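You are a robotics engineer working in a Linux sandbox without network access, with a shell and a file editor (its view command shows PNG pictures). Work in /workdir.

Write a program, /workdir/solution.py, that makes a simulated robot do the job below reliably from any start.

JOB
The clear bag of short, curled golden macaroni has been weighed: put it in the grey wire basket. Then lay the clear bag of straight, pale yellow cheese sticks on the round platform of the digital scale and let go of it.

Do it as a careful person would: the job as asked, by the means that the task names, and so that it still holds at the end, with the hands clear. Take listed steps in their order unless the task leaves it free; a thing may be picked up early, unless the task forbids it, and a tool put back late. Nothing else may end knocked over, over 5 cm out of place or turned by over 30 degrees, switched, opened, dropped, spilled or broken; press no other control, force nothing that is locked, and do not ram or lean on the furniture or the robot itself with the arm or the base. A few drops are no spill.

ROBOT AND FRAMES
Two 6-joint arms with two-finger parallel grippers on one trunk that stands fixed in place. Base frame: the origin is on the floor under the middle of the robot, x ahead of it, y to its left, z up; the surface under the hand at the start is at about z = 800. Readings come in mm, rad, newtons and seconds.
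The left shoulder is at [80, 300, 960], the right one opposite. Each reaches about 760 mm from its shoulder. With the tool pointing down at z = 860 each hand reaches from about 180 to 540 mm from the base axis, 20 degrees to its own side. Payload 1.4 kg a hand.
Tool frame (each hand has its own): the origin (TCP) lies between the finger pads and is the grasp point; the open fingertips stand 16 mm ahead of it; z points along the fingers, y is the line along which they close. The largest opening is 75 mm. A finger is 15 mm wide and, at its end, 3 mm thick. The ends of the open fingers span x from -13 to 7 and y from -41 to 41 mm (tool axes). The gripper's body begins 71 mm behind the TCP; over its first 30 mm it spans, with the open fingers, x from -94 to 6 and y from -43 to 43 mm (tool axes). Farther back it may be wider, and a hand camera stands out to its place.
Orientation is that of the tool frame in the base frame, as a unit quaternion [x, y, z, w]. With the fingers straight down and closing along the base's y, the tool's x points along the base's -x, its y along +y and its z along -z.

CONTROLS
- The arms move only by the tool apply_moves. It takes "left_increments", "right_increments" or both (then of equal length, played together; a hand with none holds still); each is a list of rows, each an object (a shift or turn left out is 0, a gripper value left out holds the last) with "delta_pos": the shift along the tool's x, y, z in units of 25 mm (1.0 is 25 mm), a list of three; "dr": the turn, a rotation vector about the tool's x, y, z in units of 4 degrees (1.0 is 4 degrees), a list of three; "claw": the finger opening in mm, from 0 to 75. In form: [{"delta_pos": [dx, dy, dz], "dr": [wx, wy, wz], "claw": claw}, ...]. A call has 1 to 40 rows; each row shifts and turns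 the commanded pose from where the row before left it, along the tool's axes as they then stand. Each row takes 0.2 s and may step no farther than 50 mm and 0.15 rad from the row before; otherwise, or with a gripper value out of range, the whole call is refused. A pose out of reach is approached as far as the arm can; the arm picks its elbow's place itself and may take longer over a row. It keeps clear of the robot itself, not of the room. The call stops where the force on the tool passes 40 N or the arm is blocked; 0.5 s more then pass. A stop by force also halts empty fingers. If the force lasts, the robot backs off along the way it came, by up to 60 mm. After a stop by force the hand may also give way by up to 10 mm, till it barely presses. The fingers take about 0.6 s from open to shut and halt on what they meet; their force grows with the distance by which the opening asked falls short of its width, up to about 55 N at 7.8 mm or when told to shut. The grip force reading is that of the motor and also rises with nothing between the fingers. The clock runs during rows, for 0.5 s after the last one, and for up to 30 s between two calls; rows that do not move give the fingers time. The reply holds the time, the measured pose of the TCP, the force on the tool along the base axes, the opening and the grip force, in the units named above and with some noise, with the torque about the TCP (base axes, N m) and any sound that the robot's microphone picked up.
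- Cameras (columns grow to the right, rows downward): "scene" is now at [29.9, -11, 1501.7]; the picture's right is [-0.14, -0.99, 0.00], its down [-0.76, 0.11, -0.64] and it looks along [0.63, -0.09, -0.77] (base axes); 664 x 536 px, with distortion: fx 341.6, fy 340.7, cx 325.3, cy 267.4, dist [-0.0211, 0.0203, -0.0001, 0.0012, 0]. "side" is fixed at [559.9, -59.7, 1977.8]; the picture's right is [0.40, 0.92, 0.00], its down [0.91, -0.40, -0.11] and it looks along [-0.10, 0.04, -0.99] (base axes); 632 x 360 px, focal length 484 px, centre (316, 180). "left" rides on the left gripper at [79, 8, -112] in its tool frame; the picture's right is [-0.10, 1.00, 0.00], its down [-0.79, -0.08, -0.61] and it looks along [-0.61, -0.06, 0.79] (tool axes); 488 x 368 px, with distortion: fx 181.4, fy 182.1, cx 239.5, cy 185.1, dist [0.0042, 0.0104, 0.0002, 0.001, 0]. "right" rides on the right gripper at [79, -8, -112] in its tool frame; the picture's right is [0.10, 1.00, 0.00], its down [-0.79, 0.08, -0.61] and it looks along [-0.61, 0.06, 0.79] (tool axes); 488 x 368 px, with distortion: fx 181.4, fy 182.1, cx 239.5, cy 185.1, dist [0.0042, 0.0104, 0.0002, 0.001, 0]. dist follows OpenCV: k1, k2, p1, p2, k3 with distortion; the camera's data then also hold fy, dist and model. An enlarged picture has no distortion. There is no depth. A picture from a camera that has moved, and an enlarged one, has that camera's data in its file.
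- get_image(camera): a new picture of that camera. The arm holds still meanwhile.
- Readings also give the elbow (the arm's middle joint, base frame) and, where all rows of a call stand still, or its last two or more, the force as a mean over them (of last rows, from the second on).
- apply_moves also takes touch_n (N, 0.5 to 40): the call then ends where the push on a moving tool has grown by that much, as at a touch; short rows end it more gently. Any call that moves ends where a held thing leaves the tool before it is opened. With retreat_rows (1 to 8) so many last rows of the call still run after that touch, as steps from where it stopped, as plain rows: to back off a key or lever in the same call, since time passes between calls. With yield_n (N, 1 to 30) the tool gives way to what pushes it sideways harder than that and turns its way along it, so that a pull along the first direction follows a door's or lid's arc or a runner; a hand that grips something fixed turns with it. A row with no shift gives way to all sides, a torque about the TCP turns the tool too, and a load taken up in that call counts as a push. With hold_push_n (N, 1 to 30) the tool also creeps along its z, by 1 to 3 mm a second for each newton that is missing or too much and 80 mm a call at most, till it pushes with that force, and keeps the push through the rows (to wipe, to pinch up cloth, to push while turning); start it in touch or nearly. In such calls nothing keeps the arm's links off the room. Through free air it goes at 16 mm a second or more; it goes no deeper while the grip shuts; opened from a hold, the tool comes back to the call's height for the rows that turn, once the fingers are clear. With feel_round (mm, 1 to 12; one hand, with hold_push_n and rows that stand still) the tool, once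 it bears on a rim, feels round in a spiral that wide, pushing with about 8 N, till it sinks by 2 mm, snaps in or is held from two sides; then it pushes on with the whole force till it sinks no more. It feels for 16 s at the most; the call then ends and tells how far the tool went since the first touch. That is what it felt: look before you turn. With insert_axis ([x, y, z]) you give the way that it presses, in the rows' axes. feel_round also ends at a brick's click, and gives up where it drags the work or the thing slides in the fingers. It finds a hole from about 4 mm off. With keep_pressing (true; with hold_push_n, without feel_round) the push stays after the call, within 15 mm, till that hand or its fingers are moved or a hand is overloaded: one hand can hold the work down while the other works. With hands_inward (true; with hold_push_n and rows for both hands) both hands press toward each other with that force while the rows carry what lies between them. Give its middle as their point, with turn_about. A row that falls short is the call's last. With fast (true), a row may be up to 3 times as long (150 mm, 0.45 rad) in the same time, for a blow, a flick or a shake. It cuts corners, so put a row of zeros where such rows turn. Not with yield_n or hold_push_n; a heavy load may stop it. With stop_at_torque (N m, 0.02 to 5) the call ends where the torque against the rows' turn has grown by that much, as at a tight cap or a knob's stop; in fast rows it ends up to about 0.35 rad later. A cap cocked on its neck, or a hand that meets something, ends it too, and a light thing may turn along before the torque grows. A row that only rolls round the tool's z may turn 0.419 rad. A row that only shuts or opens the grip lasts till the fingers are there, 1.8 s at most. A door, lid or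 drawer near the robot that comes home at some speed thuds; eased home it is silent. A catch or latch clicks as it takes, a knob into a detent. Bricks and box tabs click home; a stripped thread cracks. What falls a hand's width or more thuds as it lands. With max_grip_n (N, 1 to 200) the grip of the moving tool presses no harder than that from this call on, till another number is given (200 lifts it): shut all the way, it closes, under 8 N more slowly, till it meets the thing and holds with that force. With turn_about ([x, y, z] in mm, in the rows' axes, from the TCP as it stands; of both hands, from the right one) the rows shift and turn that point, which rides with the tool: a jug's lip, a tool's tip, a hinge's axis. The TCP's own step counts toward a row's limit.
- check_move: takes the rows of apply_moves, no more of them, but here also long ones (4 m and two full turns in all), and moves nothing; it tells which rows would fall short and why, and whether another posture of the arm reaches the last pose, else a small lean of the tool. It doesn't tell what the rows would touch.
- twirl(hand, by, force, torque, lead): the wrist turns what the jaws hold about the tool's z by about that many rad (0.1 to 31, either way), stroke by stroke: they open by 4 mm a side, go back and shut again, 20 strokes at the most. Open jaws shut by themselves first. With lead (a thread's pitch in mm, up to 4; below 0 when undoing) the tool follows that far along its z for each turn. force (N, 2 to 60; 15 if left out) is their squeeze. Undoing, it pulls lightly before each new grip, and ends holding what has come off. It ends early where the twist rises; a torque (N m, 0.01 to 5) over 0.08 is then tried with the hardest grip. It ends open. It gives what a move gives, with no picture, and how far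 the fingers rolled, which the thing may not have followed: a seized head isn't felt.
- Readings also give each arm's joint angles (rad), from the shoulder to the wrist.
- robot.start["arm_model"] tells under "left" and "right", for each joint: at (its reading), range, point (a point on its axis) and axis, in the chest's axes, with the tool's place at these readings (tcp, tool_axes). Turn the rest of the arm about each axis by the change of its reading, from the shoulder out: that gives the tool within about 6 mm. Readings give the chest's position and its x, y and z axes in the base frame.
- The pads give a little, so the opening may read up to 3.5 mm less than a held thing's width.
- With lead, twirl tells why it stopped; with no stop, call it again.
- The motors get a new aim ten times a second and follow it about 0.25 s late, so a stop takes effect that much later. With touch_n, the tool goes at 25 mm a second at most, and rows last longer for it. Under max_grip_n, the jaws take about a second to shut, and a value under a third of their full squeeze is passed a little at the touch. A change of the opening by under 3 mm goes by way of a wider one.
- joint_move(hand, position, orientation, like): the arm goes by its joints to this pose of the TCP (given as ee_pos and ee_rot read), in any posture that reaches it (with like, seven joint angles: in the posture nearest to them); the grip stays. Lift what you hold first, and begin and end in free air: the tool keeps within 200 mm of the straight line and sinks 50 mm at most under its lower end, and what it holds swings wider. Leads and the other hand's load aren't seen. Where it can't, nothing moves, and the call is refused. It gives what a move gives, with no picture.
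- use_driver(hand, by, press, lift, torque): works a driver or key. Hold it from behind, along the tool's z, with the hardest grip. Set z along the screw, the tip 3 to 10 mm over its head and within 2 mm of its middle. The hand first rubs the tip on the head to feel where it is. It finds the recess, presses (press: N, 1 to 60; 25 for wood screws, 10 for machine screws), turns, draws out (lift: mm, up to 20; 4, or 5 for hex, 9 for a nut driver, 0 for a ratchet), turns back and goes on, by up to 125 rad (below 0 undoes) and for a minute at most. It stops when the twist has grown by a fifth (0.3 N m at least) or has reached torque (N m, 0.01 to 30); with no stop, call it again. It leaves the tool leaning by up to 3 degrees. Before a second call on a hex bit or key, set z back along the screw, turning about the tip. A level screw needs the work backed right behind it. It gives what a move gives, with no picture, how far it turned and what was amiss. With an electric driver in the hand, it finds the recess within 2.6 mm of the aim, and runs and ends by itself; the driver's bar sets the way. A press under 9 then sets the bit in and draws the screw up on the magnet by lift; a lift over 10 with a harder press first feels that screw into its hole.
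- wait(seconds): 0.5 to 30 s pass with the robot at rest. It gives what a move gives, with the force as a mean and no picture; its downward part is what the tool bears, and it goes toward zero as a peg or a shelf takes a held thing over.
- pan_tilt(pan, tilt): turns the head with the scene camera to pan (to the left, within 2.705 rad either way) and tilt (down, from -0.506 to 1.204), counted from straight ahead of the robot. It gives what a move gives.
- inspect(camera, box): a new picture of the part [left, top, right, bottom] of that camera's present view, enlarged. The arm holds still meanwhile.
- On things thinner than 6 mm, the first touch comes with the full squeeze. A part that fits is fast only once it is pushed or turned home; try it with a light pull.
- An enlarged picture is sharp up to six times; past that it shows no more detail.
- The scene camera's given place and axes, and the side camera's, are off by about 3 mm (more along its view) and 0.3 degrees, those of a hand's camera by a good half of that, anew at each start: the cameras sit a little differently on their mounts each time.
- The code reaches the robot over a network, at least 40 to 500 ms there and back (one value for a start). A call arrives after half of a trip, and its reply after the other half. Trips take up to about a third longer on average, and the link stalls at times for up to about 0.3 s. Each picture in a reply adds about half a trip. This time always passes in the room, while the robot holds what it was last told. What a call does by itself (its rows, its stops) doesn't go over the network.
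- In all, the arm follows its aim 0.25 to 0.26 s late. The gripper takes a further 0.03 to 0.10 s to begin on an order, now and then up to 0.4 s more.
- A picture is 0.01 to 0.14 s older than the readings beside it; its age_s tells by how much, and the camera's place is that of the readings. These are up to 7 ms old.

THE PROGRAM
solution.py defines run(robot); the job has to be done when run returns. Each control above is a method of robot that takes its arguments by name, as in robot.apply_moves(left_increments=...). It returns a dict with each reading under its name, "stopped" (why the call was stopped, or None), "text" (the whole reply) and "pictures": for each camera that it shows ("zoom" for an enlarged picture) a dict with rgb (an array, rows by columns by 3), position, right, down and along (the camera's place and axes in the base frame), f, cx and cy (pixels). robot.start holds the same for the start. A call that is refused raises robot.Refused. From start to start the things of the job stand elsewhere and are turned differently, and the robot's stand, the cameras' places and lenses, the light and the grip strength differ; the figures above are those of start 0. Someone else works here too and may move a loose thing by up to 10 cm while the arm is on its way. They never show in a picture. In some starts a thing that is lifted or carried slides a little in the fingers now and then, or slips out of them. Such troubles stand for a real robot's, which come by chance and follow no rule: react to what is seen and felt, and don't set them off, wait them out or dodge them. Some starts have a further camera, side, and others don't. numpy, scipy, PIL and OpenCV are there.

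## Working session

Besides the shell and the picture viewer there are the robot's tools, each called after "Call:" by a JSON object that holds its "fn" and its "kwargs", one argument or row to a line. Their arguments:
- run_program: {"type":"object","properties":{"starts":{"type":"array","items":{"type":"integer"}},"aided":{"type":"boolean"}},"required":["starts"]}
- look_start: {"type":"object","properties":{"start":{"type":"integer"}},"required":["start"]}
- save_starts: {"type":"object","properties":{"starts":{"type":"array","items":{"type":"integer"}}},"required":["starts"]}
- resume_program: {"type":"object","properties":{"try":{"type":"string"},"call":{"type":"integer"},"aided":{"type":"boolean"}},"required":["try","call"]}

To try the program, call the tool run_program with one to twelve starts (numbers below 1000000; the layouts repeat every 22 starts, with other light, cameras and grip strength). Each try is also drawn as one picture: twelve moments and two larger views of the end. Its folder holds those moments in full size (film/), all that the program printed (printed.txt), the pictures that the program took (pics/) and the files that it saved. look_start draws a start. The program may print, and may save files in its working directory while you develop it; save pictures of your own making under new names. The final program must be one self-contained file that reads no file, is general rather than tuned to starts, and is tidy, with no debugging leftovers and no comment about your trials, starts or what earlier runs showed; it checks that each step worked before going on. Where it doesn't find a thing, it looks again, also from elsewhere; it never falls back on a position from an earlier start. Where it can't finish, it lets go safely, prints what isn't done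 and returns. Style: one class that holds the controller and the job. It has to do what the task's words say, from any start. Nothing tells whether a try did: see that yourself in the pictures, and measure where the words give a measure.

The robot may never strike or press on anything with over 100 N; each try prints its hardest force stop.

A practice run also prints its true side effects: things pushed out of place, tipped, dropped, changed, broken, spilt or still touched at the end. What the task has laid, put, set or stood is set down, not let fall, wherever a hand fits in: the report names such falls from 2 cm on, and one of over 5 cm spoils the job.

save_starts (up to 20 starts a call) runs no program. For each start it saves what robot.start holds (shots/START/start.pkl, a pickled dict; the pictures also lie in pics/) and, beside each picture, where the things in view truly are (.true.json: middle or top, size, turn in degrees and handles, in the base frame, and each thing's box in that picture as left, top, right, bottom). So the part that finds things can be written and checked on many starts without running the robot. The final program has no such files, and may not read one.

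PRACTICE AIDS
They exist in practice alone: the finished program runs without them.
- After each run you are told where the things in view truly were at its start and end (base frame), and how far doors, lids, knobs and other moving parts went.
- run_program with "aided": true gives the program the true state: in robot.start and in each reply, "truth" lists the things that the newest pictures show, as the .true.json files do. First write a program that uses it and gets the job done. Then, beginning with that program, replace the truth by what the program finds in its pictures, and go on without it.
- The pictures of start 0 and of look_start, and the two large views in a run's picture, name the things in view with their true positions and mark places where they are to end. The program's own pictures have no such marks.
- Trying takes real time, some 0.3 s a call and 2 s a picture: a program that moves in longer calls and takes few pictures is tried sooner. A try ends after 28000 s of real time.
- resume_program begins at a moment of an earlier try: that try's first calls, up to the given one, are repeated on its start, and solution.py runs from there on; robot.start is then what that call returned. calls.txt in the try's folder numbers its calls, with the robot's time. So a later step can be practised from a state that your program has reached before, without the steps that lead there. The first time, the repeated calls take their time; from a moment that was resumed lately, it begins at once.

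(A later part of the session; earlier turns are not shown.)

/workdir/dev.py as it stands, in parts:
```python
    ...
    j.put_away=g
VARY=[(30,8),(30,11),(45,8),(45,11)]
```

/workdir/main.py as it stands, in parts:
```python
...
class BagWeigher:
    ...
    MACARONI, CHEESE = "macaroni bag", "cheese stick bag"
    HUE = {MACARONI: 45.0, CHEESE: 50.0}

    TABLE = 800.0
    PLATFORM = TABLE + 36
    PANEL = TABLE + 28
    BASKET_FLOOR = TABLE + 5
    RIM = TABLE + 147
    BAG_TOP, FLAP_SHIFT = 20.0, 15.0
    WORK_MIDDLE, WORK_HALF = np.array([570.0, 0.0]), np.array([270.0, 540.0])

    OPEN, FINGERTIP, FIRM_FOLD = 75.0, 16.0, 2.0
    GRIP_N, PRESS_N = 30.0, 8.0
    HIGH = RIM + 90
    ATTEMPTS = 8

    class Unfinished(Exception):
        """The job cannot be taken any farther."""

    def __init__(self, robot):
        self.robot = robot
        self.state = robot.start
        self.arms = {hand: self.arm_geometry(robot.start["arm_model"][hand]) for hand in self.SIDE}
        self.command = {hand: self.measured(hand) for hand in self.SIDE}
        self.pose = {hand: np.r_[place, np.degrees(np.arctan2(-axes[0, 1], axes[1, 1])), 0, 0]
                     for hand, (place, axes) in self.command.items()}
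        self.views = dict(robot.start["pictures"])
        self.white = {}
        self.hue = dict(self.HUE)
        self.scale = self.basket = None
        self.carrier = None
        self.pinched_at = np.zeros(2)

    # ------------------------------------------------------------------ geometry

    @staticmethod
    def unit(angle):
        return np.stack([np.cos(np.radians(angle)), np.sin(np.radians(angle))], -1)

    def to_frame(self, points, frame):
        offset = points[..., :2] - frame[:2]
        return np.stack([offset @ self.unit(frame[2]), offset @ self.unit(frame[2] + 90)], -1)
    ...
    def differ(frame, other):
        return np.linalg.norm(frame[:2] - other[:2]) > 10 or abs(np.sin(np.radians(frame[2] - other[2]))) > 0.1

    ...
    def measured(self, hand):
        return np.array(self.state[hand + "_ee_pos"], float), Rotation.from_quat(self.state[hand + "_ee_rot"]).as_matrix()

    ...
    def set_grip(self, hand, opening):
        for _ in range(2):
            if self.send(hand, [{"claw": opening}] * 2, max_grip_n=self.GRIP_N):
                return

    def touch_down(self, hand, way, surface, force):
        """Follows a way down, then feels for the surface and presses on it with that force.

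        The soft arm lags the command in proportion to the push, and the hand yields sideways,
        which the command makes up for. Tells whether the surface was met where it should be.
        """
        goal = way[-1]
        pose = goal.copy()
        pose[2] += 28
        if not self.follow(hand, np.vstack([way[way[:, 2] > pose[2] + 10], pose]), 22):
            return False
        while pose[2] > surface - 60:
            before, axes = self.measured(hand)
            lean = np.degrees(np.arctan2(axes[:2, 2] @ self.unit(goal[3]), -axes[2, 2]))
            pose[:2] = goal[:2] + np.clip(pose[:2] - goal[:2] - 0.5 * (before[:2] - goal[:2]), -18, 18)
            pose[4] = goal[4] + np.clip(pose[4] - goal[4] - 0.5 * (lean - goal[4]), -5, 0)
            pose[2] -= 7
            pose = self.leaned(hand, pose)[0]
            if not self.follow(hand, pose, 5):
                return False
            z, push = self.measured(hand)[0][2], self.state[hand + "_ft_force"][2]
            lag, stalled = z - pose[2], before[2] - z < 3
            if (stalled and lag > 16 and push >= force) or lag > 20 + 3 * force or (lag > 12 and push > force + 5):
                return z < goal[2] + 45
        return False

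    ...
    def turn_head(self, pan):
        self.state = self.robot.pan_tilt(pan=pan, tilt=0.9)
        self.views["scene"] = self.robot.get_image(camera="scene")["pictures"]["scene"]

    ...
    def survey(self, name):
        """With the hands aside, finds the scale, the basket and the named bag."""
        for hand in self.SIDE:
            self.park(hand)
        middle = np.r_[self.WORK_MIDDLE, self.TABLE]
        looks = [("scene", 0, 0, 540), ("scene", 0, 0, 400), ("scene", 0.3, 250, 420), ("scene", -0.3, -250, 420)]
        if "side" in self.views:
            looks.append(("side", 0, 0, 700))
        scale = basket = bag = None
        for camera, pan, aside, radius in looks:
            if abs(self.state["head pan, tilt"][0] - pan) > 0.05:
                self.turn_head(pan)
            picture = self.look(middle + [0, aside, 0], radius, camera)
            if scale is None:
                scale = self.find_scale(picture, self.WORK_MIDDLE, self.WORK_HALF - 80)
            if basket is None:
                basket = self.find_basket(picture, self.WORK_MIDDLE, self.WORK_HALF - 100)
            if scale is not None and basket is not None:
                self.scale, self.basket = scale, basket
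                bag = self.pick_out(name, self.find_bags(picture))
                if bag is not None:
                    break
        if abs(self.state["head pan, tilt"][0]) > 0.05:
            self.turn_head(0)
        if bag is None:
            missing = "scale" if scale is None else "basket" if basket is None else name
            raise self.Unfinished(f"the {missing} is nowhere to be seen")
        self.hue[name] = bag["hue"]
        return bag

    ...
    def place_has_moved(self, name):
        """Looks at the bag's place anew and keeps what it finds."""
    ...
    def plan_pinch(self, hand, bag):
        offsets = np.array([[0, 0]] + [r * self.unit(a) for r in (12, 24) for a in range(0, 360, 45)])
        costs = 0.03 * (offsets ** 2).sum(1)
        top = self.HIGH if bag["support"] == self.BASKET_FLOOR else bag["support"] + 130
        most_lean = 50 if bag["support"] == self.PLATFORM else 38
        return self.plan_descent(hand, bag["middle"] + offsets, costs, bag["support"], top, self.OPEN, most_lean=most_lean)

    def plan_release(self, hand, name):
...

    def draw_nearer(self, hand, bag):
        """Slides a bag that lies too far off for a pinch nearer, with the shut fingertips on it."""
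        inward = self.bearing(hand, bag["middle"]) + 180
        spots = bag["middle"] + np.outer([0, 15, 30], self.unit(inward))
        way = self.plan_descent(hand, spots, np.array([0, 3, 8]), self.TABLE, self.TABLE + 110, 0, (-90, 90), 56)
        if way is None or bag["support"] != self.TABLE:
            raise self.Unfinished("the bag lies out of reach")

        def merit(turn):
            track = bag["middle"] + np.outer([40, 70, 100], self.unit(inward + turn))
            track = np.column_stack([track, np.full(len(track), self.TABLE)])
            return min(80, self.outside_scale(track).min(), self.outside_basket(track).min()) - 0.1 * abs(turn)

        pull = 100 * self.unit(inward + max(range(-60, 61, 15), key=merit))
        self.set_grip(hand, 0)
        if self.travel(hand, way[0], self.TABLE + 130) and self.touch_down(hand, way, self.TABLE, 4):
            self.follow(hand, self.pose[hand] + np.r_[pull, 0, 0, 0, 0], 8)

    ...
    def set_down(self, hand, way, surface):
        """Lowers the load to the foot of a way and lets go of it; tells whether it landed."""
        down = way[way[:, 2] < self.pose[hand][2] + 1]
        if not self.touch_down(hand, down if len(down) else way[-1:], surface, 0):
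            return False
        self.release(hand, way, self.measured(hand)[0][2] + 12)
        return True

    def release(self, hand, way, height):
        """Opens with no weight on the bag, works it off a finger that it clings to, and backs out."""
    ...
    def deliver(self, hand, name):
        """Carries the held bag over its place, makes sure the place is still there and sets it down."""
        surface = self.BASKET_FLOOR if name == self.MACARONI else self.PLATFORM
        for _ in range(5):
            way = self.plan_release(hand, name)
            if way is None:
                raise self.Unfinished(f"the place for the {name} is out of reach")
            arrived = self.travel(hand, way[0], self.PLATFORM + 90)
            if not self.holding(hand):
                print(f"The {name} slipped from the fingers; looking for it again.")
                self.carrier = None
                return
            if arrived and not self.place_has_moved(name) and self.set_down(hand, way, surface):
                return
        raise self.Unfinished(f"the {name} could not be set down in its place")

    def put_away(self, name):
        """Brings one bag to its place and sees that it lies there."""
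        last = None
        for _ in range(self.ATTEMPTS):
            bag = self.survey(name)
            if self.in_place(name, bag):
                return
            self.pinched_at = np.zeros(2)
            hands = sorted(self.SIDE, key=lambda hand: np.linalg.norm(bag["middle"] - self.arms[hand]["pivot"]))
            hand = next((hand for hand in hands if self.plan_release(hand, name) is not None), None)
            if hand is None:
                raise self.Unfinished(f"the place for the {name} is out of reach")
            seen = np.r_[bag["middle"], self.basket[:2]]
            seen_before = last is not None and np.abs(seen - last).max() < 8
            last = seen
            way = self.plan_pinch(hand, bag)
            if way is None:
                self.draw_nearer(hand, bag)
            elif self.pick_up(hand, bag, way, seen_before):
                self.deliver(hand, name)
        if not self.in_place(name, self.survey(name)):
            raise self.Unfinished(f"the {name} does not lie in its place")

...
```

```bash
cd /workdir && cp main.py main_v2.py && python - <<'EOF'
s=open('main.py').read()
def rep(a,b):
    global s
    assert s.count(a)==1,(a,s.count(a))
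    s=s.replace(a,b)
rep("BAG_TOP, FLAP_SHIFT = 20.0, 15.0","BAG_TOP, FLAP_SHIFT = 16.0, 15.0")
rep("GRIP_N, PRESS_N = 30.0, 8.0","GRIP_N, PRESS_N = 35.0, 11.0")
rep("np.linalg.norm(frame[:2] - other[:2]) > 10 or","np.linalg.norm(frame[:2] - other[:2]) > 18 or")
rep("self.release(hand, way, self.measured(hand)[0][2] + 12)","self.release(hand, way, self.measured(hand)[0][2] + 10)")
rep('''        for _ in range(5):
            way = self.plan_release(hand, name)''','''        for attempt in range(5):
            way = self.plan_release(hand, name)''')
rep('''            if arrived and not self.place_has_moved(name) and self.set_down(hand, way, surface):
                return
''','''            if not arrived or (attempt < 3 and self.place_has_moved(name)):
                continue
            if self.set_down(hand, way, surface):
                return
''')
rep('''            self.pinched_at = np.zeros(2)
            hands = sorted(self.SIDE, key=lambda hand: np.linalg.norm(bag["middle"] - self.arms[hand]["pivot"]))
            hand = next((hand for hand in hands if self.plan_release(hand, name) is not None), None)
            if hand is None:
                raise self.Unfinished(f"the place for the {name} is out of reach")
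            seen = np.r_[bag["middle"], self.basket[:2]]
            seen_before = last is not None and np.abs(seen - last).max() < 8
            last = seen
            way = self.plan_pinch(hand, bag)
''','''            seen = np.r_[bag["middle"], self.basket[:2]]
            seen_before = last is not None and np.abs(seen - last).max() < 8
            last = seen
            self.pinched_at = np.zeros(2)
            hand, way = self.choose_hand(name, bag)
''')
rep('''    def draw_nearer(self, hand, bag):
''','''    def choose_hand(self, name, bag):
        """The hand that best reaches both the bag and its place, and its way down to the bag if there is one."""
        ends = np.array([bag["middle"], (self.basket if name == self.MACARONI else self.scale)[:2]])
        hands = sorted(self.SIDE, key=lambda hand: np.linalg.norm(ends - self.arms[hand]["pivot"], axis=1).sum())
        hands = [hand for hand in hands if self.plan_release(hand, name) is not None]
        if not hands:
            raise self.Unfinished(f"the place for the {name} is out of reach")
        for hand in hands:
            way = self.plan_pinch(hand, bag)
            if way is not None:
                return hand, way
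        return hands[0], None

    def draw_nearer(self, hand, bag):
''')
rep('''    def touch_down(self, hand, way, surface, force):
''','''    def narrow(self, hand):
        """Makes an empty hand slimmer; opens it again if something stands between the fingers."""
        self.set_grip(hand, self.OPEN / 2)
        if self.state[hand + "_finger_gap"] > self.OPEN / 2 + 4:
            self.set_grip(hand, self.OPEN)

    def touch_down(self, hand, way, surface, force):
''')
rep('''            self.turn_head(0)
            self.put_away(self.MACARONI)
''','''            self.turn_head(0)
            for hand in self.SIDE:
                self.narrow(hand)
            self.put_away(self.MACARONI)
''')
open('main.py','w').write(s)
d=open('dev.py').read()
d=d.replace("VARY=[(30,8),(30,11),(45,8),(45,11)]","VARY=[]")
open('dev.py','w').write(d)
EOF
cat main.py dev.py > solution.py && python -c "import solution" && echo ok
```

```text
ok
```

Call:
{"fn": "run_program", "kwargs": {
  "starts": [19,20,41,42,56,54,40,53,78,44,45,46],
  "aided": true
}}

```text
start 19: the program ran to its end; ended at 162 s after 102 calls; force stops 0; side effects: none; picture: runs/019_start19/film.png
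truly, at the start (base frame, mm): macaroni snack bag middle [565.0, 9.0, 851.0], turned -90.0 degrees; delivery basket middle [510.0, -230.0, 875.0], turned 0.0 degrees; cheese stick bag middle [660.0, 322.0, 813.0], turned -3.0 degrees; round scale platform middle [550.0, 0.0, 831.0], turned -90.0 degrees; tare key middle [450.0, -42.0, 826.0], slid to -0.0 (shut 0.0, open 2.0); power key middle [450.0, -19.0, 826.0], slid to -0.0 (shut 0.0, open 2.0); digital scale middle [520.0, 0.0, 814.0], turned -90.0 degrees; spiral cracker middle [711.0, -215.0, 816.0], turned -80.0 degrees; spiral cracker middle [733.0, -212.0, 823.0], turned 29.0 degrees; see-through lid middle [663.0, -441.0, 806.0], turned -42.0 degrees; spiral cracker middle [758.0, -261.0, 816.0], turned -5.0 degrees; spiral cracker middle [762.0, -235.0, 821.0], turned -20.0 degrees; spiral cracker middle [762.0, -211.0, 816.0], turned 10.0 degrees; spiral cracker middle [786.0, -229.0, 827.0], turned 5.0 degrees; zip bag bundle middle [797.0, -259.0, 806.0], turned -91.0 degrees; spiral cracker middle [771.0, -397.0, 878.0], turned -118.0 degrees
truly, at the end (base frame, mm): macaroni snack bag middle [492.0, -231.0, 818.0]; delivery basket middle [510.0, -230.0, 875.0], turned 0.0 degrees; cheese stick bag middle [552.0, -21.0, 846.0]; round scale platform middle [550.0, 0.0, 831.0], turned -85.0 degrees; bucket lid middle [572.0, -622.0, 981.0], turned -90.0 degrees; round flowered jar middle [569.0, -618.0, 886.0], turned 110.0 degrees; see-through lid middle [663.0, -441.0, 806.0], turned -42.0 degrees
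truly, parts that move: tare key slides from 0 (shut) to 2 (open) mm: -0 at the start, -0 to -0 on the way, -0 at the end; power key slides from 0 (shut) to 2 (open) mm: -0 at the start, -0 to -0 on the way, -0 at the end; tape roll turns from 0 (shut) to 360 (open) degrees: 0 at the start, 0 to 0 on the way, 0 at the end; second bag cabinet drawer slides from 0 (shut) to 455 (open) mm: 0 at the start, 0 to 0 on the way, 0 at the end
Done: the macaroni bag is in the basket and the cheese stick bag lies on the scale.

start 20: the program ran to its end; ended at 115 s after 76 calls; force stops 0; side effects: none; picture: runs/019_start20/film.png
truly, at the start (base frame, mm): macaroni snack bag middle [515.0, 59.0, 851.0], turned -90.0 degrees; delivery basket middle [460.0, -180.0, 875.0], turned 0.0 degrees; cheese stick bag middle [499.0, 268.0, 813.0], turned 103.0 degrees; round scale platform middle [500.0, 50.0, 831.0], turned -90.0 degrees; round flowered jar middle [519.0, -568.0, 886.0], turned 110.0 degrees; bucket lid middle [522.0, -572.0, 981.0], turned -90.0 degrees; see-through lid middle [613.0, -391.0, 806.0], turned -42.0 degrees; digital scale middle [470.0, 50.0, 814.0], turned -90.0 degrees; power key middle [400.0, 31.0, 826.0], slid to -0.0 (shut 0.0, open 2.0); tare key middle [400.0, 8.0, 826.0], slid to -0.0 (shut 0.0, open 2.0); spiral cracker middle [721.0, -347.0, 878.0], turned -118.0 degrees; spiral cracker middle [728.0, -375.0, 870.0], turned -113.0 degrees; spiral cracker middle [739.0, -399.0, 893.0], turned 24.0 degrees; spiral cracker middle [734.0, -362.0, 899.0], turned -104.0 degrees; label backing middle [714.0, 149.0, 808.0], turned -30.0 degrees; spiral cracker middle [737.0, -373.0, 844.0], turned 129.0 degrees
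truly, at the end (base frame, mm): macaroni snack bag middle [461.0, -189.0, 817.0]; delivery basket middle [460.0, -180.0, 875.0], turned 0.0 degrees; cheese stick bag middle [499.0, 53.0, 847.0]; round scale platform middle [500.0, 51.0, 831.0], turned -93.0 degrees; bucket lid middle [524.0, -575.0, 981.0], turned -90.0 degrees; round flowered jar middle [519.0, -568.0, 886.0], turned 110.0 degrees; see-through lid middle [613.0, -391.0, 806.0], turned -42.0 degrees
truly, parts that move: power key slides from 0 (shut) to 2 (open) mm: -0 at the start, -0 to -0 on the way, -0 at the end; tare key slides from 0 (shut) to 2 (open) mm: -0 at the start, -0 to -0 on the way, -0 at the end; tape roll turns from 0 (shut) to 360 (open) degrees: 0 at the start, 0 to 0 on the way, 0 at the end
Done: the macaroni bag is in the basket and the cheese stick bag lies on the scale.

start 41: the program ran to its end; ended at 173 s after 106 calls; force stops 0; side effects: cheese stick bag was let fall 2 cm into its place; picture: runs/019_start41/film.png
truly, at the start (base frame, mm): macaroni snack bag middle [565.0, 9.0, 851.0], turned -90.0 degrees; delivery basket middle [510.0, -230.0, 875.0], turned 0.0 degrees; cheese stick bag middle [660.0, 322.0, 813.0], turned -3.0 degrees; round scale platform middle [550.0, 0.0, 831.0], turned -90.0 degrees; tare key middle [450.0, -42.0, 826.0], slid to -0.0 (shut 0.0, open 2.0); power key middle [450.0, -19.0, 826.0], slid to -0.0 (shut 0.0, open 2.0); digital scale middle [520.0, 0.0, 814.0], turned -90.0 degrees; spiral cracker middle [711.0, -215.0, 816.0], turned -80.0 degrees; spiral cracker middle [733.0, -212.0, 823.0], turned 29.0 degrees; see-through lid middle [663.0, -441.0, 806.0], turned -42.0 degrees; spiral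 cracker middle [758.0, -261.0, 816.0], turned -5.0 degrees; spiral cracker middle [762.0, -235.0, 821.0], turned -20.0 degrees; spiral cracker middle [762.0, -211.0, 816.0], turned 10.0 degrees; spiral cracker middle [786.0, -229.0, 827.0], turned 5.0 degrees; zip bag bundle middle [797.0, -259.0, 806.0], turned -91.0 degrees; spiral cracker middle [771.0, -397.0, 878.0], turned -118.0 degrees
truly, at the end (base frame, mm): macaroni snack bag middle [495.0, -223.0, 820.0]; delivery basket middle [510.0, -230.0, 875.0], turned 0.0 degrees; cheese stick bag middle [544.0, 13.0, 846.0]; round scale platform middle [552.0, 0.0, 831.0], turned -88.0 degrees; bucket lid middle [572.0, -622.0, 981.0], turned -90.0 degrees; round flowered jar middle [569.0, -618.0, 886.0], turned 110.0 degrees; see-through lid middle [663.0, -441.0, 806.0], turned -42.0 degrees
truly, parts that move: tare key slides from 0 (shut) to 2 (open) mm: -0 at the start, -0 to -0 on the way, -0 at the end; power key slides from 0 (shut) to 2 (open) mm: -0 at the start, -0 to -0 on the way, -0 at the end; tape roll turns from 0 (shut) to 360 (open) degrees: 0 at the start, 0 to 0 on the way, 0 at the end; second bag cabinet drawer slides from 0 (shut) to 455 (open) mm: 0 at the start, 0 to 0 on the way, 0 at the end
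Done: the macaroni bag is in the basket and the cheese stick bag lies on the scale.

start 42: the program ran to its end; ended at 114 s after 72 calls; force stops 0; side effects: none; picture: runs/019_start42/film.png
truly, at the start (base frame, mm): macaroni snack bag middle [515.0, 59.0, 851.0], turned -90.0 degrees; delivery basket middle [460.0, -180.0, 875.0], turned 0.0 degrees; cheese stick bag middle [499.0, 268.0, 813.0], turned 103.0 degrees; round scale platform middle [500.0, 50.0, 831.0], turned -90.0 degrees; round flowered jar middle [519.0, -568.0, 886.0], turned 110.0 degrees; bucket lid middle [522.0, -572.0, 981.0], turned -90.0 degrees; see-through lid middle [613.0, -391.0, 806.0], turned -42.0 degrees; digital scale middle [470.0, 50.0, 814.0], turned -90.0 degrees; power key middle [400.0, 31.0, 826.0], slid to -0.0 (shut 0.0, open 2.0); tare key middle [400.0, 8.0, 826.0], slid to -0.0 (shut 0.0, open 2.0); cracker crumb middle [695.0, -326.0, 803.0], turned -90.0 degrees; spiral cracker middle [721.0, -347.0, 878.0], turned -118.0 degrees; spiral cracker middle [728.0, -375.0, 870.0], turned -113.0 degrees; spiral cracker middle [739.0, -399.0, 893.0], turned 24.0 degrees; spiral cracker middle [734.0, -362.0, 899.0], turned -104.0 degrees; snack label middle [715.0, 147.0, 809.0], turned -80.0 degrees
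truly, at the end (base frame, mm): macaroni snack bag middle [464.0, -180.0, 818.0]; delivery basket middle [460.0, -180.0, 875.0], turned 0.0 degrees; cheese stick bag middle [497.0, 35.0, 846.0]; round scale platform middle [501.0, 51.0, 831.0], turned -89.0 degrees; bucket lid middle [524.0, -575.0, 981.0], turned -90.0 degrees; round flowered jar middle [519.0, -568.0, 886.0], turned 110.0 degrees; see-through lid middle [613.0, -391.0, 806.0], turned -42.0 degrees
truly, parts that move: power key slides from 0 (shut) to 2 (open) mm: -0 at the start, -0 to -0 on the way, -0 at the end; tare key slides from 0 (shut) to 2 (open) mm: -0 at the start, -0 to -0 on the way, -0 at the end; tape roll turns from 0 (shut) to 360 (open) degrees: 0 at the start, 0 to 0 on the way, 0 at the end
Done: the macaroni bag is in the basket and the cheese stick bag lies on the scale.

start 56: the program ran to its end; ended at 124 s after 73 calls; force stops 0; side effects: none; picture: runs/019_start56/film.png
truly, at the start (base frame, mm): macaroni snack bag middle [615.0, 9.0, 851.0], turned -90.0 degrees; delivery basket middle [560.0, -230.0, 875.0], turned 0.0 degrees; cheese stick bag middle [729.0, 280.0, 813.0], turned -93.0 degrees; round scale platform middle [600.0, 0.0, 831.0], turned -90.0 degrees; tare key middle [500.0, -42.0, 826.0], slid to -0.0 (shut 0.0, open 2.0); power key middle [500.0, -19.0, 826.0], slid to -0.0 (shut 0.0, open 2.0); digital scale middle [570.0, 0.0, 814.0], turned -90.0 degrees; see-through lid middle [713.0, -441.0, 806.0], turned -42.0 degrees; round flowered jar middle [619.0, -618.0, 886.0], turned 110.0 degrees
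truly, at the end (base frame, mm): macaroni snack bag middle [588.0, -216.0, 819.0]; delivery basket middle [560.0, -230.0, 875.0], turned 0.0 degrees; cheese stick bag middle [620.0, 3.0, 846.0]; round scale platform middle [601.0, 0.0, 831.0], turned -91.0 degrees; bucket lid middle [622.0, -622.0, 981.0], turned -90.0 degrees; round flowered jar middle [619.0, -618.0, 886.0], turned 110.0 degrees
truly, parts that move: tare key slides from 0 (shut) to 2 (open) mm: -0 at the start, -0 to -0 on the way, -0 at the end; power key slides from 0 (shut) to 2 (open) mm: -0 at the start, -0 to -0 on the way, -0 at the end; tape roll turns from 0 (shut) to 360 (open) degrees: 0 at the start, 0 to 0 on the way, 0 at the end; second bag cabinet drawer slides from 0 (shut) to 455 (open) mm: 0 at the start, 0 to 0 on the way, 0 at the end
Done: the macaroni bag is in the basket and the cheese stick bag lies on the scale.

start 54: the program ran to its end; ended at 145 s after 98 calls; force stops 0; side effects: none; picture: runs/019_start54/film.png
truly, at the start (base frame, mm): macaroni snack bag middle [615.0, 59.0, 851.0], turned -90.0 degrees; delivery basket middle [560.0, -180.0, 875.0], turned 0.0 degrees; cheese stick bag middle [567.0, 238.0, 813.0], turned -92.0 degrees; round scale platform middle [600.0, 50.0, 831.0], turned -90.0 degrees; power key middle [500.0, 31.0, 826.0], slid to -0.0 (shut 0.0, open 2.0); digital scale middle [570.0, 50.0, 814.0], turned -90.0 degrees; tare key middle [500.0, 8.0, 826.0], slid to -0.0 (shut 0.0, open 2.0); round flowered jar middle [619.0, -568.0, 886.0], turned 110.0 degrees; see-through lid middle [713.0, -391.0, 806.0], turned -42.0 degrees; bucket lid middle [622.0, -572.0, 981.0], turned -90.0 degrees
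truly, at the end (base frame, mm): macaroni snack bag middle [605.0, -183.0, 818.0]; delivery basket middle [560.0, -180.0, 875.0], turned 0.0 degrees; cheese stick bag middle [608.0, 38.0, 846.0]; round scale platform middle [599.0, 50.0, 831.0], turned -90.0 degrees; bucket lid middle [622.0, -572.0, 981.0], turned -90.0 degrees; round flowered jar middle [619.0, -568.0, 886.0], turned 110.0 degrees
truly, parts that move: power key slides from 0 (shut) to 2 (open) mm: -0 at the start, -0 to -0 on the way, -0 at the end; tare key slides from 0 (shut) to 2 (open) mm: -0 at the start, -0 to -0 on the way, -0 at the end; tape roll turns from 0 (shut) to 360 (open) degrees: 0 at the start, 0 to 0 on the way, 0 at the end; second bag cabinet drawer slides from 0 (shut) to 455 (open) mm: 0 at the start, 0 to 0 on the way, 0 at the end
Done: the macaroni bag is in the basket and the cheese stick bag lies on the scale.

start 40: the program ran to its end; ended at 148 s after 80 calls; force stops 0; side effects: macaroni bag was dropped, not set down; macaroni snack bag was let fall 17 cm into its place; picture: runs/019_start40/film.png
truly, at the start (base frame, mm): macaroni snack bag middle [565.0, 9.0, 851.0], turned -90.0 degrees; delivery basket middle [461.0, -189.0, 875.0], turned -178.0 degrees; cheese stick bag middle [599.0, 168.0, 813.0], turned -87.0 degrees; round scale platform middle [550.0, 0.0, 831.0], turned -90.0 degrees; tare key middle [450.0, -42.0, 826.0], slid to -0.0 (shut 0.0, open 2.0); power key middle [450.0, -19.0, 826.0], slid to -0.0 (shut 0.0, open 2.0); digital scale middle [520.0, 0.0, 814.0], turned -90.0 degrees; spiral cracker middle [711.0, -215.0, 816.0], turned -80.0 degrees; spiral cracker middle [733.0, -212.0, 823.0], turned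 29.0 degrees; see-through lid middle [663.0, -441.0, 806.0], turned -42.0 degrees; spiral cracker middle [758.0, -261.0, 816.0], turned -5.0 degrees; spiral cracker middle [762.0, -235.0, 821.0], turned -20.0 degrees; spiral cracker middle [762.0, -211.0, 816.0], turned 10.0 degrees; spiral cracker middle [786.0, -229.0, 827.0], turned 5.0 degrees; zip bag bundle middle [797.0, -259.0, 806.0], turned -91.0 degrees; spiral cracker middle [771.0, -397.0, 878.0], turned -118.0 degrees
truly, at the end (base frame, mm): macaroni snack bag middle [502.0, -234.0, 818.0]; delivery basket middle [485.0, -247.0, 875.0], turned -178.0 degrees; cheese stick bag middle [556.0, -3.0, 849.0]; round scale platform middle [551.0, 1.0, 831.0], turned -92.0 degrees; bucket lid middle [572.0, -622.0, 981.0], turned -90.0 degrees; round flowered jar middle [569.0, -618.0, 886.0], turned 110.0 degrees; see-through lid middle [663.0, -441.0, 806.0], turned -42.0 degrees
truly, parts that move: tare key slides from 0 (shut) to 2 (open) mm: -0 at the start, -0 to -0 on the way, -0 at the end; power key slides from 0 (shut) to 2 (open) mm: -0 at the start, -0 to -0 on the way, -0 at the end; tape roll turns from 0 (shut) to 360 (open) degrees: 0 at the start, 0 to 0 on the way, 0 at the end; second bag cabinet drawer slides from 0 (shut) to 455 (open) mm: 0 at the start, 0 to 0 on the way, 0 at the end
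The macaroni bag slipped from the fingers; looking for it again.
Done: the macaroni bag is in the basket and the cheese stick bag lies on the scale.

start 53: the program ran to its end; ended at 202 s after 109 calls; force stops 0; side effects: none; picture: runs/019_start53/film.png
truly, at the start (base frame, mm): macaroni snack bag middle [615.0, 9.0, 851.0], turned -90.0 degrees; delivery basket middle [560.0, -230.0, 875.0], turned 0.0 degrees; cheese stick bag middle [660.0, 212.0, 813.0], turned -70.0 degrees; round scale platform middle [600.0, 0.0, 831.0], turned -90.0 degrees; tare key middle [500.0, -42.0, 826.0], slid to -0.0 (shut 0.0, open 2.0); power key middle [500.0, -19.0, 826.0], slid to -0.0 (shut 0.0, open 2.0); digital scale middle [570.0, 0.0, 814.0], turned -90.0 degrees; see-through lid middle [713.0, -441.0, 806.0], turned -42.0 degrees; round flowered jar middle [619.0, -618.0, 886.0], turned 110.0 degrees
truly, at the end (base frame, mm): macaroni snack bag middle [592.0, -238.0, 819.0]; delivery basket middle [560.0, -230.0, 875.0], turned 0.0 degrees; cheese stick bag middle [618.0, -2.0, 846.0]; round scale platform middle [601.0, 0.0, 831.0], turned -88.0 degrees; bucket lid middle [622.0, -622.0, 981.0], turned -90.0 degrees; round flowered jar middle [619.0, -618.0, 886.0], turned 110.0 degrees
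truly, parts that move: tare key slides from 0 (shut) to 2 (open) mm: -0 at the start, -0 to -0 on the way, -0 at the end; power key slides from 0 (shut) to 2 (open) mm: -0 at the start, -0 to -0 on the way, -0 at the end; second bag cabinet drawer slides from 0 (shut) to 455 (open) mm: 0 at the start, 0 to 0 on the way, 0 at the end; tape roll turns from 0 (shut) to 360 (open) degrees: 0 at the start, 0 to 0 on the way, 0 at the end
Done: the macaroni bag is in the basket and the cheese stick bag lies on the scale.

start 78: the program ran to its end; ended at 219 s after 116 calls; force stops 0; side effects: none; picture: runs/019_start78/film.png
truly, at the start (base frame, mm): macaroni snack bag middle [615.0, 9.0, 851.0], turned -90.0 degrees; delivery basket middle [560.0, -230.0, 875.0], turned 0.0 degrees; cheese stick bag middle [729.0, 280.0, 813.0], turned -93.0 degrees; round scale platform middle [600.0, 0.0, 831.0], turned -90.0 degrees; tare key middle [500.0, -42.0, 826.0], slid to -0.0 (shut 0.0, open 2.0); power key middle [500.0, -19.0, 826.0], slid to -0.0 (shut 0.0, open 2.0); digital scale middle [570.0, 0.0, 814.0], turned -90.0 degrees; see-through lid middle [713.0, -441.0, 806.0], turned -42.0 degrees; round flowered jar middle [619.0, -618.0, 886.0], turned 110.0 degrees
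truly, at the end (base frame, mm): macaroni snack bag middle [588.0, -225.0, 819.0]; delivery basket middle [560.0, -230.0, 875.0], turned 0.0 degrees; cheese stick bag middle [614.0, 0.0, 846.0]; round scale platform middle [601.0, -1.0, 831.0], turned -91.0 degrees; bucket lid middle [622.0, -622.0, 981.0], turned -90.0 degrees; round flowered jar middle [619.0, -618.0, 886.0], turned 110.0 degrees
truly, parts that move: tare key slides from 0 (shut) to 2 (open) mm: -0 at the start, -0 to -0 on the way, -0 at the end; power key slides from 0 (shut) to 2 (open) mm: -0 at the start, -0 to -0 on the way, -0 at the end; tape roll turns from 0 (shut) to 360 (open) degrees: 0 at the start, 0 to 0 on the way, 0 at the end; second bag cabinet drawer slides from 0 (shut) to 455 (open) mm: 0 at the start, 0 to 0 on the way, 0 at the end
Done: the macaroni bag is in the basket and the cheese stick bag lies on the scale.

start 44: the program ran to its end; ended at 130 s after 76 calls; force stops 0; side effects: none; picture: runs/019_start44/film.png
truly, at the start (base frame, mm): macaroni snack bag middle [565.0, 59.0, 851.0], turned -90.0 degrees; delivery basket middle [510.0, -180.0, 875.0], turned 0.0 degrees; cheese stick bag middle [680.0, 353.0, 813.0], turned 51.0 degrees; round scale platform middle [550.0, 50.0, 831.0], turned -90.0 degrees; round flowered jar middle [569.0, -568.0, 886.0], turned 110.0 degrees; bucket lid middle [572.0, -572.0, 981.0], turned -90.0 degrees; power key middle [450.0, 31.0, 826.0], slid to -0.0 (shut 0.0, open 2.0); digital scale middle [520.0, 50.0, 814.0], turned -90.0 degrees; see-through lid middle [663.0, -391.0, 806.0], turned -42.0 degrees; tare key middle [450.0, 8.0, 826.0], slid to -0.0 (shut 0.0, open 2.0); spiral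 cracker middle [771.0, -347.0, 878.0], turned -118.0 degrees; spiral cracker middle [778.0, -375.0, 870.0], turned -113.0 degrees; snack label middle [765.0, 147.0, 809.0], turned -80.0 degrees; spiral cracker middle [784.0, -362.0, 899.0], turned -104.0 degrees; spiral cracker middle [789.0, -399.0, 893.0], turned 24.0 degrees; label bowl middle [772.0, 143.0, 822.0], turned -90.0 degrees
truly, at the end (base frame, mm): macaroni snack bag middle [513.0, -207.0, 818.0]; delivery basket middle [510.0, -180.0, 875.0], turned 0.0 degrees; cheese stick bag middle [562.0, 46.0, 850.0]; round scale platform middle [550.0, 50.0, 831.0], turned -90.0 degrees; bucket lid middle [572.0, -572.0, 981.0], turned -90.0 degrees; round flowered jar middle [569.0, -568.0, 886.0], turned 110.0 degrees; see-through lid middle [663.0, -391.0, 806.0], turned -42.0 degrees
truly, parts that move: power key slides from 0 (shut) to 2 (open) mm: -0 at the start, -0 to -0 on the way, -0 at the end; tare key slides from 0 (shut) to 2 (open) mm: -0 at the start, -0 to -0 on the way, -0 at the end; tape roll turns from 0 (shut) to 360 (open) degrees: 0 at the start, 0 to 0 on the way, 0 at the end; second bag cabinet drawer slides from 0 (shut) to 455 (open) mm: 0 at the start, 0 to 0 on the way, 0 at the end
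Done: the macaroni bag is in the basket and the cheese stick bag lies on the scale.

start 45: the program ran to its end; ended at 144 s after 74 calls; force stops 0; side effects: none; picture: runs/019_start45/film.png
truly, at the start (base frame, mm): macaroni snack bag middle [565.0, -41.0, 851.0], turned -90.0 degrees; delivery basket middle [510.0, -280.0, 875.0], turned 0.0 degrees; cheese stick bag middle [504.0, 193.0, 813.0], turned 63.0 degrees; round scale platform middle [550.0, -50.0, 831.0], turned -90.0 degrees; tare key middle [450.0, -92.0, 826.0], slid to -0.0 (shut 0.0, open 2.0); power key middle [450.0, -69.0, 826.0], slid to -0.0 (shut 0.0, open 2.0); digital scale middle [520.0, -50.0, 814.0], turned -90.0 degrees; spiral cracker middle [711.0, -265.0, 816.0], turned -80.0 degrees; see-through lid middle [663.0, -491.0, 806.0], turned -42.0 degrees; spiral cracker middle [733.0, -262.0, 823.0], turned 29.0 degrees; spiral cracker middle [758.0, -311.0, 816.0], turned -5.0 degrees; spiral cracker middle [762.0, -285.0, 821.0], turned -20.0 degrees; spiral cracker middle [762.0, -261.0, 816.0], turned 10.0 degrees; spiral cracker middle [786.0, -279.0, 827.0], turned 5.0 degrees; spiral cracker middle [771.0, -447.0, 878.0], turned -118.0 degrees; zip bag bundle middle [797.0, -309.0, 806.0], turned -91.0 degrees
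truly, at the end (base frame, mm): macaroni snack bag middle [507.0, -303.0, 818.0]; delivery basket middle [510.0, -280.0, 875.0], turned 0.0 degrees; cheese stick bag middle [568.0, -49.0, 848.0]; round scale platform middle [549.0, -49.0, 831.0], turned -89.0 degrees; bucket lid middle [572.0, -672.0, 981.0], turned -90.0 degrees; round flowered jar middle [569.0, -668.0, 886.0], turned 110.0 degrees; tare key middle [450.0, -92.0, 826.0], slid to -0.0 (shut 0.0, open 2.0); see-through lid middle [663.0, -491.0, 806.0], turned -42.0 degrees; power key middle [450.0, -69.0, 826.0], slid to -0.0 (shut 0.0, open 2.0)
truly, parts that move: tare key slides from 0 (shut) to 2 (open) mm: -0 at the start, -0 to -0 on the way, -0 at the end; power key slides from 0 (shut) to 2 (open) mm: -0 at the start, -0 to -0 on the way, -0 at the end; tape roll turns from 0 (shut) to 360 (open) degrees: 0 at the start, 0 to 0 on the way, 0 at the end; second bag cabinet drawer slides from 0 (shut) to 455 (open) mm: 0 at the start, 0 to 0 on the way, 0 at the end
Done: the macaroni bag is in the basket and the cheese stick bag lies on the scale.

start 46: the program ran to its end; ended at 117 s after 74 calls; force stops 0; side effects: none; picture: runs/019_start46/film.png
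truly, at the start (base frame, mm): macaroni snack bag middle [565.0, 9.0, 851.0], turned -90.0 degrees; delivery basket middle [510.0, -230.0, 875.0], turned 0.0 degrees; cheese stick bag middle [518.0, 264.0, 813.0], turned -12.0 degrees; round scale platform middle [550.0, 0.0, 831.0], turned -90.0 degrees; tare key middle [450.0, -42.0, 826.0], slid to -0.0 (shut 0.0, open 2.0); power key middle [450.0, -19.0, 826.0], slid to -0.0 (shut 0.0, open 2.0); digital scale middle [520.0, 0.0, 814.0], turned -90.0 degrees; spiral cracker middle [711.0, -215.0, 816.0], turned -80.0 degrees; spiral cracker middle [733.0, -212.0, 823.0], turned 29.0 degrees; see-through lid middle [663.0, -441.0, 806.0], turned -42.0 degrees; spiral cracker middle [758.0, -261.0, 816.0], turned -5.0 degrees; spiral cracker middle [762.0, -235.0, 821.0], turned -20.0 degrees; spiral cracker middle [762.0, -211.0, 816.0], turned 10.0 degrees; spiral cracker middle [786.0, -229.0, 827.0], turned 5.0 degrees; zip bag bundle middle [797.0, -259.0, 806.0], turned -91.0 degrees; spiral cracker middle [771.0, -397.0, 878.0], turned -118.0 degrees
truly, at the end (base frame, mm): macaroni snack bag middle [501.0, -219.0, 818.0]; delivery basket middle [510.0, -230.0, 875.0], turned 0.0 degrees; cheese stick bag middle [569.0, 9.0, 845.0]; round scale platform middle [550.0, 1.0, 831.0], turned -97.0 degrees; bucket lid middle [572.0, -622.0, 981.0], turned -90.0 degrees; round flowered jar middle [569.0, -618.0, 886.0], turned 110.0 degrees; see-through lid middle [663.0, -441.0, 806.0], turned -42.0 degrees
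truly, parts that move: tare key slides from 0 (shut) to 2 (open) mm: -0 at the start, -0 to -0 on the way, -0 at the end; power key slides from 0 (shut) to 2 (open) mm: -0 at the start, -0 to -0 on the way, -0 at the end; tape roll turns from 0 (shut) to 360 (open) degrees: 0 at the start, 0 to 0 on the way, 0 at the end; second bag cabinet drawer slides from 0 (shut) to 455 (open) mm: 0 at the start, 0 to 0 on the way, 0 at the end
Done: the macaroni bag is in the basket and the cheese stick bag lies on the scale.
```

```bash
cd /workdir && python picks.py 019; sed -n 1,75p runs/019_start40/detail.txt | cut -c1-230
```

```text
019_start19 
   maca G35.0 P11.0: #23 lean25 z854 lag51 F13 g0=6.1 g1=4.3 g2=4.4 rel(g=3.0,h=835) h=819 OK 
   chee G35.0 P11.0: #56 lean23 z820 lag53 F9 g0=6.6 g1=5.1 g2=5.0 rel(g=5.5,h=853) h=846 REDO off[ 28 -30] #88 lean23 z853 lag50 F11 g0=11.7 g1=1.3 rel(g=1.3,h=858) h=847 !pick_up OK off[  3 -21]
019_start20 
   maca G35.0 P11.0: #23 lean22 z858 lag55 F9 g0=7.4 g1=3.6 g2=2.4 MOVED g2=2.0 MOVED g2=2.0 rel(g=1.9,h=823) h=817 OK 
   chee G35.0 P11.0: #59 lean-1 z818 lag36 F14 g0=4.3 g1=4.4 g2=4.4 rel(g=4.1,h=860) h=848 OK off[-1  4]
019_start40 
   maca G35.0 P11.0: <deli [ 24 -58] in pick_up/travel> !unchanged !pick_up !unchanged !pick_up #33 lean23 z852 lag56 F13 g0=4.5 g1=3.2 g2=0.6 MOVED g2=0.1 !holding [40 park/travel stopped i LEFT] OK 
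   chee G35.0 P11.0: !unchanged !pick_up #62 lean11 z818 lag44 F12 g0=8.9 g1=5.9 g2=6.6 rel(g=6.1,h=849) h=849 OK off[6 0]
019_start41 
   maca G35.0 P11.0: #24 lean23 z852 lag56 F11 g0=8.2 g1=6.1 g2=3.8 rel(g=5.3,h=836) h=820 OK 
   chee G35.0 P11.0: #57 lean23 z819 lag52 F12 g0=5.4 g1=5.5 g2=5.2 rel(g=4.9,h=857) h=847 REDO off[ 18 -20] #91 lean21 z853 lag57 F14 g0=12.0 g1=9.4 g2=9.3 rel(g=8.6,h=866) h=846 OK off[-6 13]
019_start42 
   maca G35.0 P11.0: #23 lean23 z857 lag54 F12 g0=7.4 g1=6.1 g2=5.4 rel(g=5.6,h=823) h=818 OK 
   chee G35.0 P11.0: #55 lean-2 z818 lag36 F12 g0=3.4 g1=2.1 g2=1.9 rel(g=1.7,h=856) h=848 OK off[ -1 -15]
019_start44 
   maca G35.0 P11.0: #24 lean31 z853 lag57 F10 g0=5.2 g1=4.8 g2=4.6 rel(g=4.5,h=838) h=819 OK 
   chee G35.0 P11.0: #58 lean33 z813 lag53 F9 g0=3.9 g1=3.8 g2=3.4 rel(g=3.3,h=861) h=852 OK off[16 -5]
019_start45 
   maca G35.0 P11.0: #24 lean19 z853 lag57 F11 g0=5.4 g1=3.7 g2=3.7 rel(g=0.2,h=824) h=819 OK 
   chee G35.0 P11.0: #57 lean0 z818 lag44 F11 g0=5.9 g1=2.9 g2=2.4 rel(g=2.1,h=859) h=848 OK off[18  1]
019_start46 
   maca G35.0 P11.0: #24 lean25 z854 lag58 F12 g0=3.9 g1=3.6 g2=3.7 rel(g=3.6,h=839) h=819 OK 
   chee G35.0 P11.0: #56 lean-1 z818 lag37 F13 g0=5.3 g1=5.3 g2=5.2 rel(g=5.3,h=857) h=846 OK off[19  8]
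019_start53 
   maca G35.0 P11.0: #23 lean31 z858 lag55 F10 g0=1.9 g1=1.7 rel(g=1.6,h=858) h=848 !pick_up !unchanged !pick_up #57 lean27 z857 lag54 F12 g0=7.2 g1=5.8 g2=3.9 rel(g=3.7,h=822) h=822 OK 
   chee G35.0 P11.0: #91 lean23 z814 lag54 F12 g0=10.6 g1=3.3 g2=2.8 rel(g=2.3,h=851) h=851 OK off[20 -3]
019_start54 
   maca G35.0 P11.0: #23 lean37 z857 lag54 F9 g0=5.3 g1=4.9 g2=2.4 rel(g=3.1,h=821) h=818 OK 
   chee G35.0 P11.0: #55 lean5 z815 lag41 F12 g0=0.0 g1=0.0 rel(g=0.0,h=811) h=811 !pick_up #80 lean16 z814 lag47 F12 g0=6.9 g1=3.7 g2=3.6 rel(g=3.6,h=855) h=847 OK off[  8 -13]
019_start56 
   maca G35.0 P11.0: #23 lean35 z859 lag56 F9 g0=8.0 g1=5.7 g2=5.2 rel(g=3.2,h=824) h=819 OK 
   chee G35.0 P11.0: #57 lean33 z819 lag59 F12 g0=4.7 g1=4.3 g2=3.5 rel(g=2.1,h=868) h=846 OK off[20  2]
019_start78 
   maca G35.0 P11.0: !unchanged !pick_up #27 lean33 z860 lag57 F7 g0=4.2 g1=4.9 g2=5.0 rel(g=2.2,h=823) h=823 OK 
   chee G35.0 P11.0: #60 lean37 z819 lag45 F11 g0=0.0 g1=0.0 rel(g=0.0,h=813) h=813 !pick_up DRAW #98 lean25 z818 lag52 F12 g0=8.8 g1=6.9 g2=6.9 rel(g=6.3,h=853) h=846 OK off[16  3]
      T maca [565.   9. 851.] -90.0 
      T deli [ 461. -189.  875.] -178.0 
      T chee [599. 168. 813.] -87.0 
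      T digi [520.   0. 814.] -90.0 
1 pan_tilt _run_code/turn_head
2 get_image _run_code/turn_head
3 [4] narrow/set_grip l p[397.3 303.  884.8] e[-0.1  0.7  0.3] ori[-0.1  0.   0. ] F[0 0 0] gap 37.4 gf 0.0   
4 [7] narrow/set_grip r p[ 387.  -222.8  883.6] e[ 0.1 -0.3  0. ] ori[-0.1  0.   0. ] F[ 0 -1  0] gap 38.0 gf 0.1   
    # COND maca 35.0 11.0
5 [10] park/travel l p[ 301.1  419.1 1035.9] e[ 1.1 -0.9 -1.1] ori[20. 10.  0.] F[3 1 2] gap 37.4 gf 0.0   
6 [13] park/travel r p[ 300.8 -421.  1034.7] e[ 0.8 -1.  -2.3] ori[-20.  10.   0.] F[2 0 1] gap 38.0 gf 0.0   
7 inspect survey/look
    > best_frame (array([544.,   5.,   1.]), 0.88)
    > best_frame (array([ 454.4, -182.3,    2. ]), 0.52)
    > find_bags [{'middle': array([549.6,  10.6]), 'area': np.int64(10640), 'support': 836.0, 'hue': 44.9, 'flap': array([-0.4, -0.9])}, {'middle': array([569.5, 171.1]), 'area': np.int64(6792), 'support': 800.0, 'hue': 49.4, 'fla
    > in_place False
    > plan_descent [ 454.4 -182.3 1037.     1.6   16.     0. ] [ 454.4 -182.3  821.     1.6    0.     0. ] room 31
    > plan_descent [ 488.3 -176.5 1037.   -20.7   62.     0. ] [ 488.3 -176.5  821.   -20.7   46.     0. ] room 14
    > plan_descent [541.2  22.3 966.    2.4  42.    0. ] [541.2  22.3 852.    2.4  34.    0. ] room 24
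8 [16] pick_up/set_grip r p[ 300.7 -420.8 1034.9] e[ 0.7 -0.8 -2.1] ori[-20.  10.   0.] F[4 0 1] gap 75.0 gf 0.1   
9 [21] pick_up/travel r p[541.   22.3 976.6] e[-0.2  0.  10.6] ori[ 2.4 42.   0. ] F[2 1 2] gap 75.0 gf 0.0   
      T deli [ 485. -247.  875.] -178.0 
10 inspect unchanged/look
    > best_frame (array([567.1, -78.6,   8. ]), 0.15)
    > find_bags [{'middle': array([549.8,  10.4]), 'area': np.int64(9100), 'support': 836.0, 'hue': 44.6, 'flap': array([-0.2, -1. ])}, {'middle': array([569.2, 171. ]), 'area': np.int64(6840), 'support': 800.0, 'hue': 49.2, 'flap
    > unchanged False
    > pick_up False
11 [26] park/travel r p[ 299.2 -418.7 1035.3] e[-0.8  1.3 -1.7] ori[-20.  10.   0.] F[-1  1 -1] gap 75.0 gf 0.0   
12 inspect survey/look
    > best_frame (array([544.,   5.,   1.]), 0.88)
    > best_frame (array([ 512.3, -236.3,    3. ]), 0.39)
    > find_bags [{'middle': array([549.7,  10.6]), 'area': np.int64(10608), 'support': 836.0, 'hue': 44.9, 'flap': array([-0.4, -0.9])}, {'middle': array([569.2, 171. ]), 'area': np.int64(6824), 'support': 800.0, 'hue': 49.4, 'fla
    > in_place False
    > plan_descent [ 512.3 -236.3 1037.     0.5   22.     0. ] [ 512.3 -236.3  821.     0.5    0.     0. ] room 29
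    > plan_descent None
    > plan_descent [543.3   6.6 966.   32.4  36.    0. ] [543.3   6.6 852.   32.4  28.    0. ] room 46
13 [29] pick_up/set_grip r p[ 299.3 -418.7 1035.4] e[-0.7  1.3 -1.6] ori[-20.  10.   0.] F[-2  2 -2] gap 75.0 gf 0.1   
14 [33] pick_up/travel r p[544.2   4.9 966. ] e[ 0.9 -1.7  0. ] ori[32.4 36.   0. ] F[5 3 2] gap 75.0 gf 0.1   
15 inspect unchanged/look
    > best_frame (array([ 599.3, -158.3,    0. ]), 0.17)
    > find_bags [{'middle': array([549.5,  10.5]), 'area': np.int64(10580), 'support': 836.0, 'hue': 44.5, 'flap': array([-0.4, -0.9])}, {'middle': array([569.2, 171. ]), 'area': np.int64(6828), 'support': 800.0, 'hue': 49.2, 'fla
    > unchanged False
    > pick_up False
16 [39] park/travel r p[ 300.2 -418.1 1037.5] e[0.2 1.9 0.5] ori[-20.  10.   0.] F[0 0 0] gap 75.0 gf 0.0   
17 inspect survey/look
    > best_frame (array([544.,   5.,   1.]), 0.88)
    > best_frame (array([ 512.3, -236.3,    3. ]), 0.39)
    > find_bags [{'middle': array([549.6,  10.6]), 'area': np.int64(10608), 'support': 836.0, 'hue': 44.8, 'flap': array([-0.4, -0.9])}, {'middle': array([569.2, 171. ]), 'area': np.int64(6800), 'support': 800.0, 'hue': 49.4, 'fla
    > in_place False
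    > plan_descent [ 512.3 -236.3 1037.     0.5   22.     0. ] [ 512.3 -236.3  821.     0.5    0.     0. ] room 29
    > plan_descent None
    > plan_descent [543.3   6.6 966.   32.4  36.    0. ] [543.3   6.6 852.   32.4  28.    0. ] room 46
18 [41] pick_up/set_grip r p[ 300.1 -418.5 1037.5] e[0.1 1.5 0.5] ori[-20.  10.   0.] F[-3  1 -2] gap 75.0 gf 0.0   
19 [46] pick_up/travel r p[544.6   2.6 966.2] e[ 1.3 -4.   0.2] ori[32.4 36.   0. ] F[1 1 2] gap 75.0 gf 0.1   
20 [48] g/touch_down r p[545.    6.9 887.3] e[1.7 0.3 7.3] ori[32.4 28.   0. ] F[4 2 2] gap 75.0 gf 0.0   
21 [49] g/touch_down r p[543.7   6.9 880.1] e[1.3 0.4 7.1] ori[32.4 27.5  0. ] F[1 1 1] gap 75.0 gf 0.1   
22 [50] g/touch_down r p[545.1   7.6 877.1] e[ 2.9  1.2 11.1] ori[32.4 27.4  0. ] F[4 1 3] gap 75.0 gf 0.0   
23 [51] g/touch_down r p[545.2   7.5 869.8] e[ 3.9  1.6 10.8] ori[32.4 27.1  0. ] F[-10  -6   0] gap 74.9 gf 0.1   
24 [52] g/touch_down r p[545.8   8.  865.2] e[ 5.4  2.6 13.2] ori[32.4 26.9  0. ] F[-1 -2  3] gap 74.9 gf 0.0   
25 [53] g/touch_down r p[546.6   7.6 863.1] e[ 7.5  2.9 18.1] ori[32.4 26.4  0. ] F[6 2 6] gap 75.0 gf 0.1   
26 [54] g/touch_down r p[547.1   7.  860.6] e[ 9.6  2.7 22.6] ori[32.4 25.9  0. ] F[-5 -3  4] gap 74.9 gf 0.0   
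27 [56] g/touch_down r p[547.    7.2 858.7] e[11.4  3.1 27.7] ori[32.4 25.4  0. ] F[-1  0  5] gap 74.9 gf 0.0   
28 [57] g/touch_down r p[547.1   8.2 857.1] e[13.4  4.4 33.1] ori[32.4 24.9  0. ] F[-1 -1  6] gap 75.0 gf 0.0   
29 [58] g/touch_down r p[546.8   8.2 856. ] e[15.   5.2 39. ] ori[32.4 24.2  0. ] F[-5 -4  7] gap 74.9 gf 0.0   
30 [59] g/touch_down r p[548.1   9.  854. ] e[18.   6.8 44. ] ori[32.4 23.5  0. ] F[-4 -4  9] gap 74.8 gf 0.1   
31 [60] g/touch_down r p[548.9  10.3 853.2] e[21.2  9.3 50.2] ori[32.4 23.   0. ] F[-1 -1 10] gap 74.8 gf 0.1   
32 [61] g/touch_down r p[549.9  10.  852.5] e[24.6 10.8 56.5] ori[32.4 23.   0. ] F[ 2  0 13] gap 74.8 gf 0.0   
    > touch_down True
33 [65] pick_up/set_grip r p[554.    8.6 855.8] e[28.7  9.4 59.8] ori[32.4 23.   0. ] F[-1 -1 14] gap 4.5 gf 30.7   
      T maca [563.   3. 849.]  lowcorner 835 top 890
34 [70] pick_up/slide r p[540.2   4.2 886.7] e[-3.1 -2.4 -9.1] ori[32.4 28.6  0. ] F[11  6  1] gap 3.2 gf 27.7   
      T maca [547.   2. 870.]  lowcorner 859 top 897
    > pick_up True
    > plan_descent [ 512.3 -236.3 1037.     0.5   22.     0. ] [ 512.3 -236.3  821.     0.5    0.     0. ] room 29
35 [74] deliver/travel r p[ 511.7 -236.6 1028.3] e[-0.6 -0.3 -8.7] ori[ 0.5 22.   0. ] F[-10  -1  -7] gap 0.6 gf 51.8   
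```

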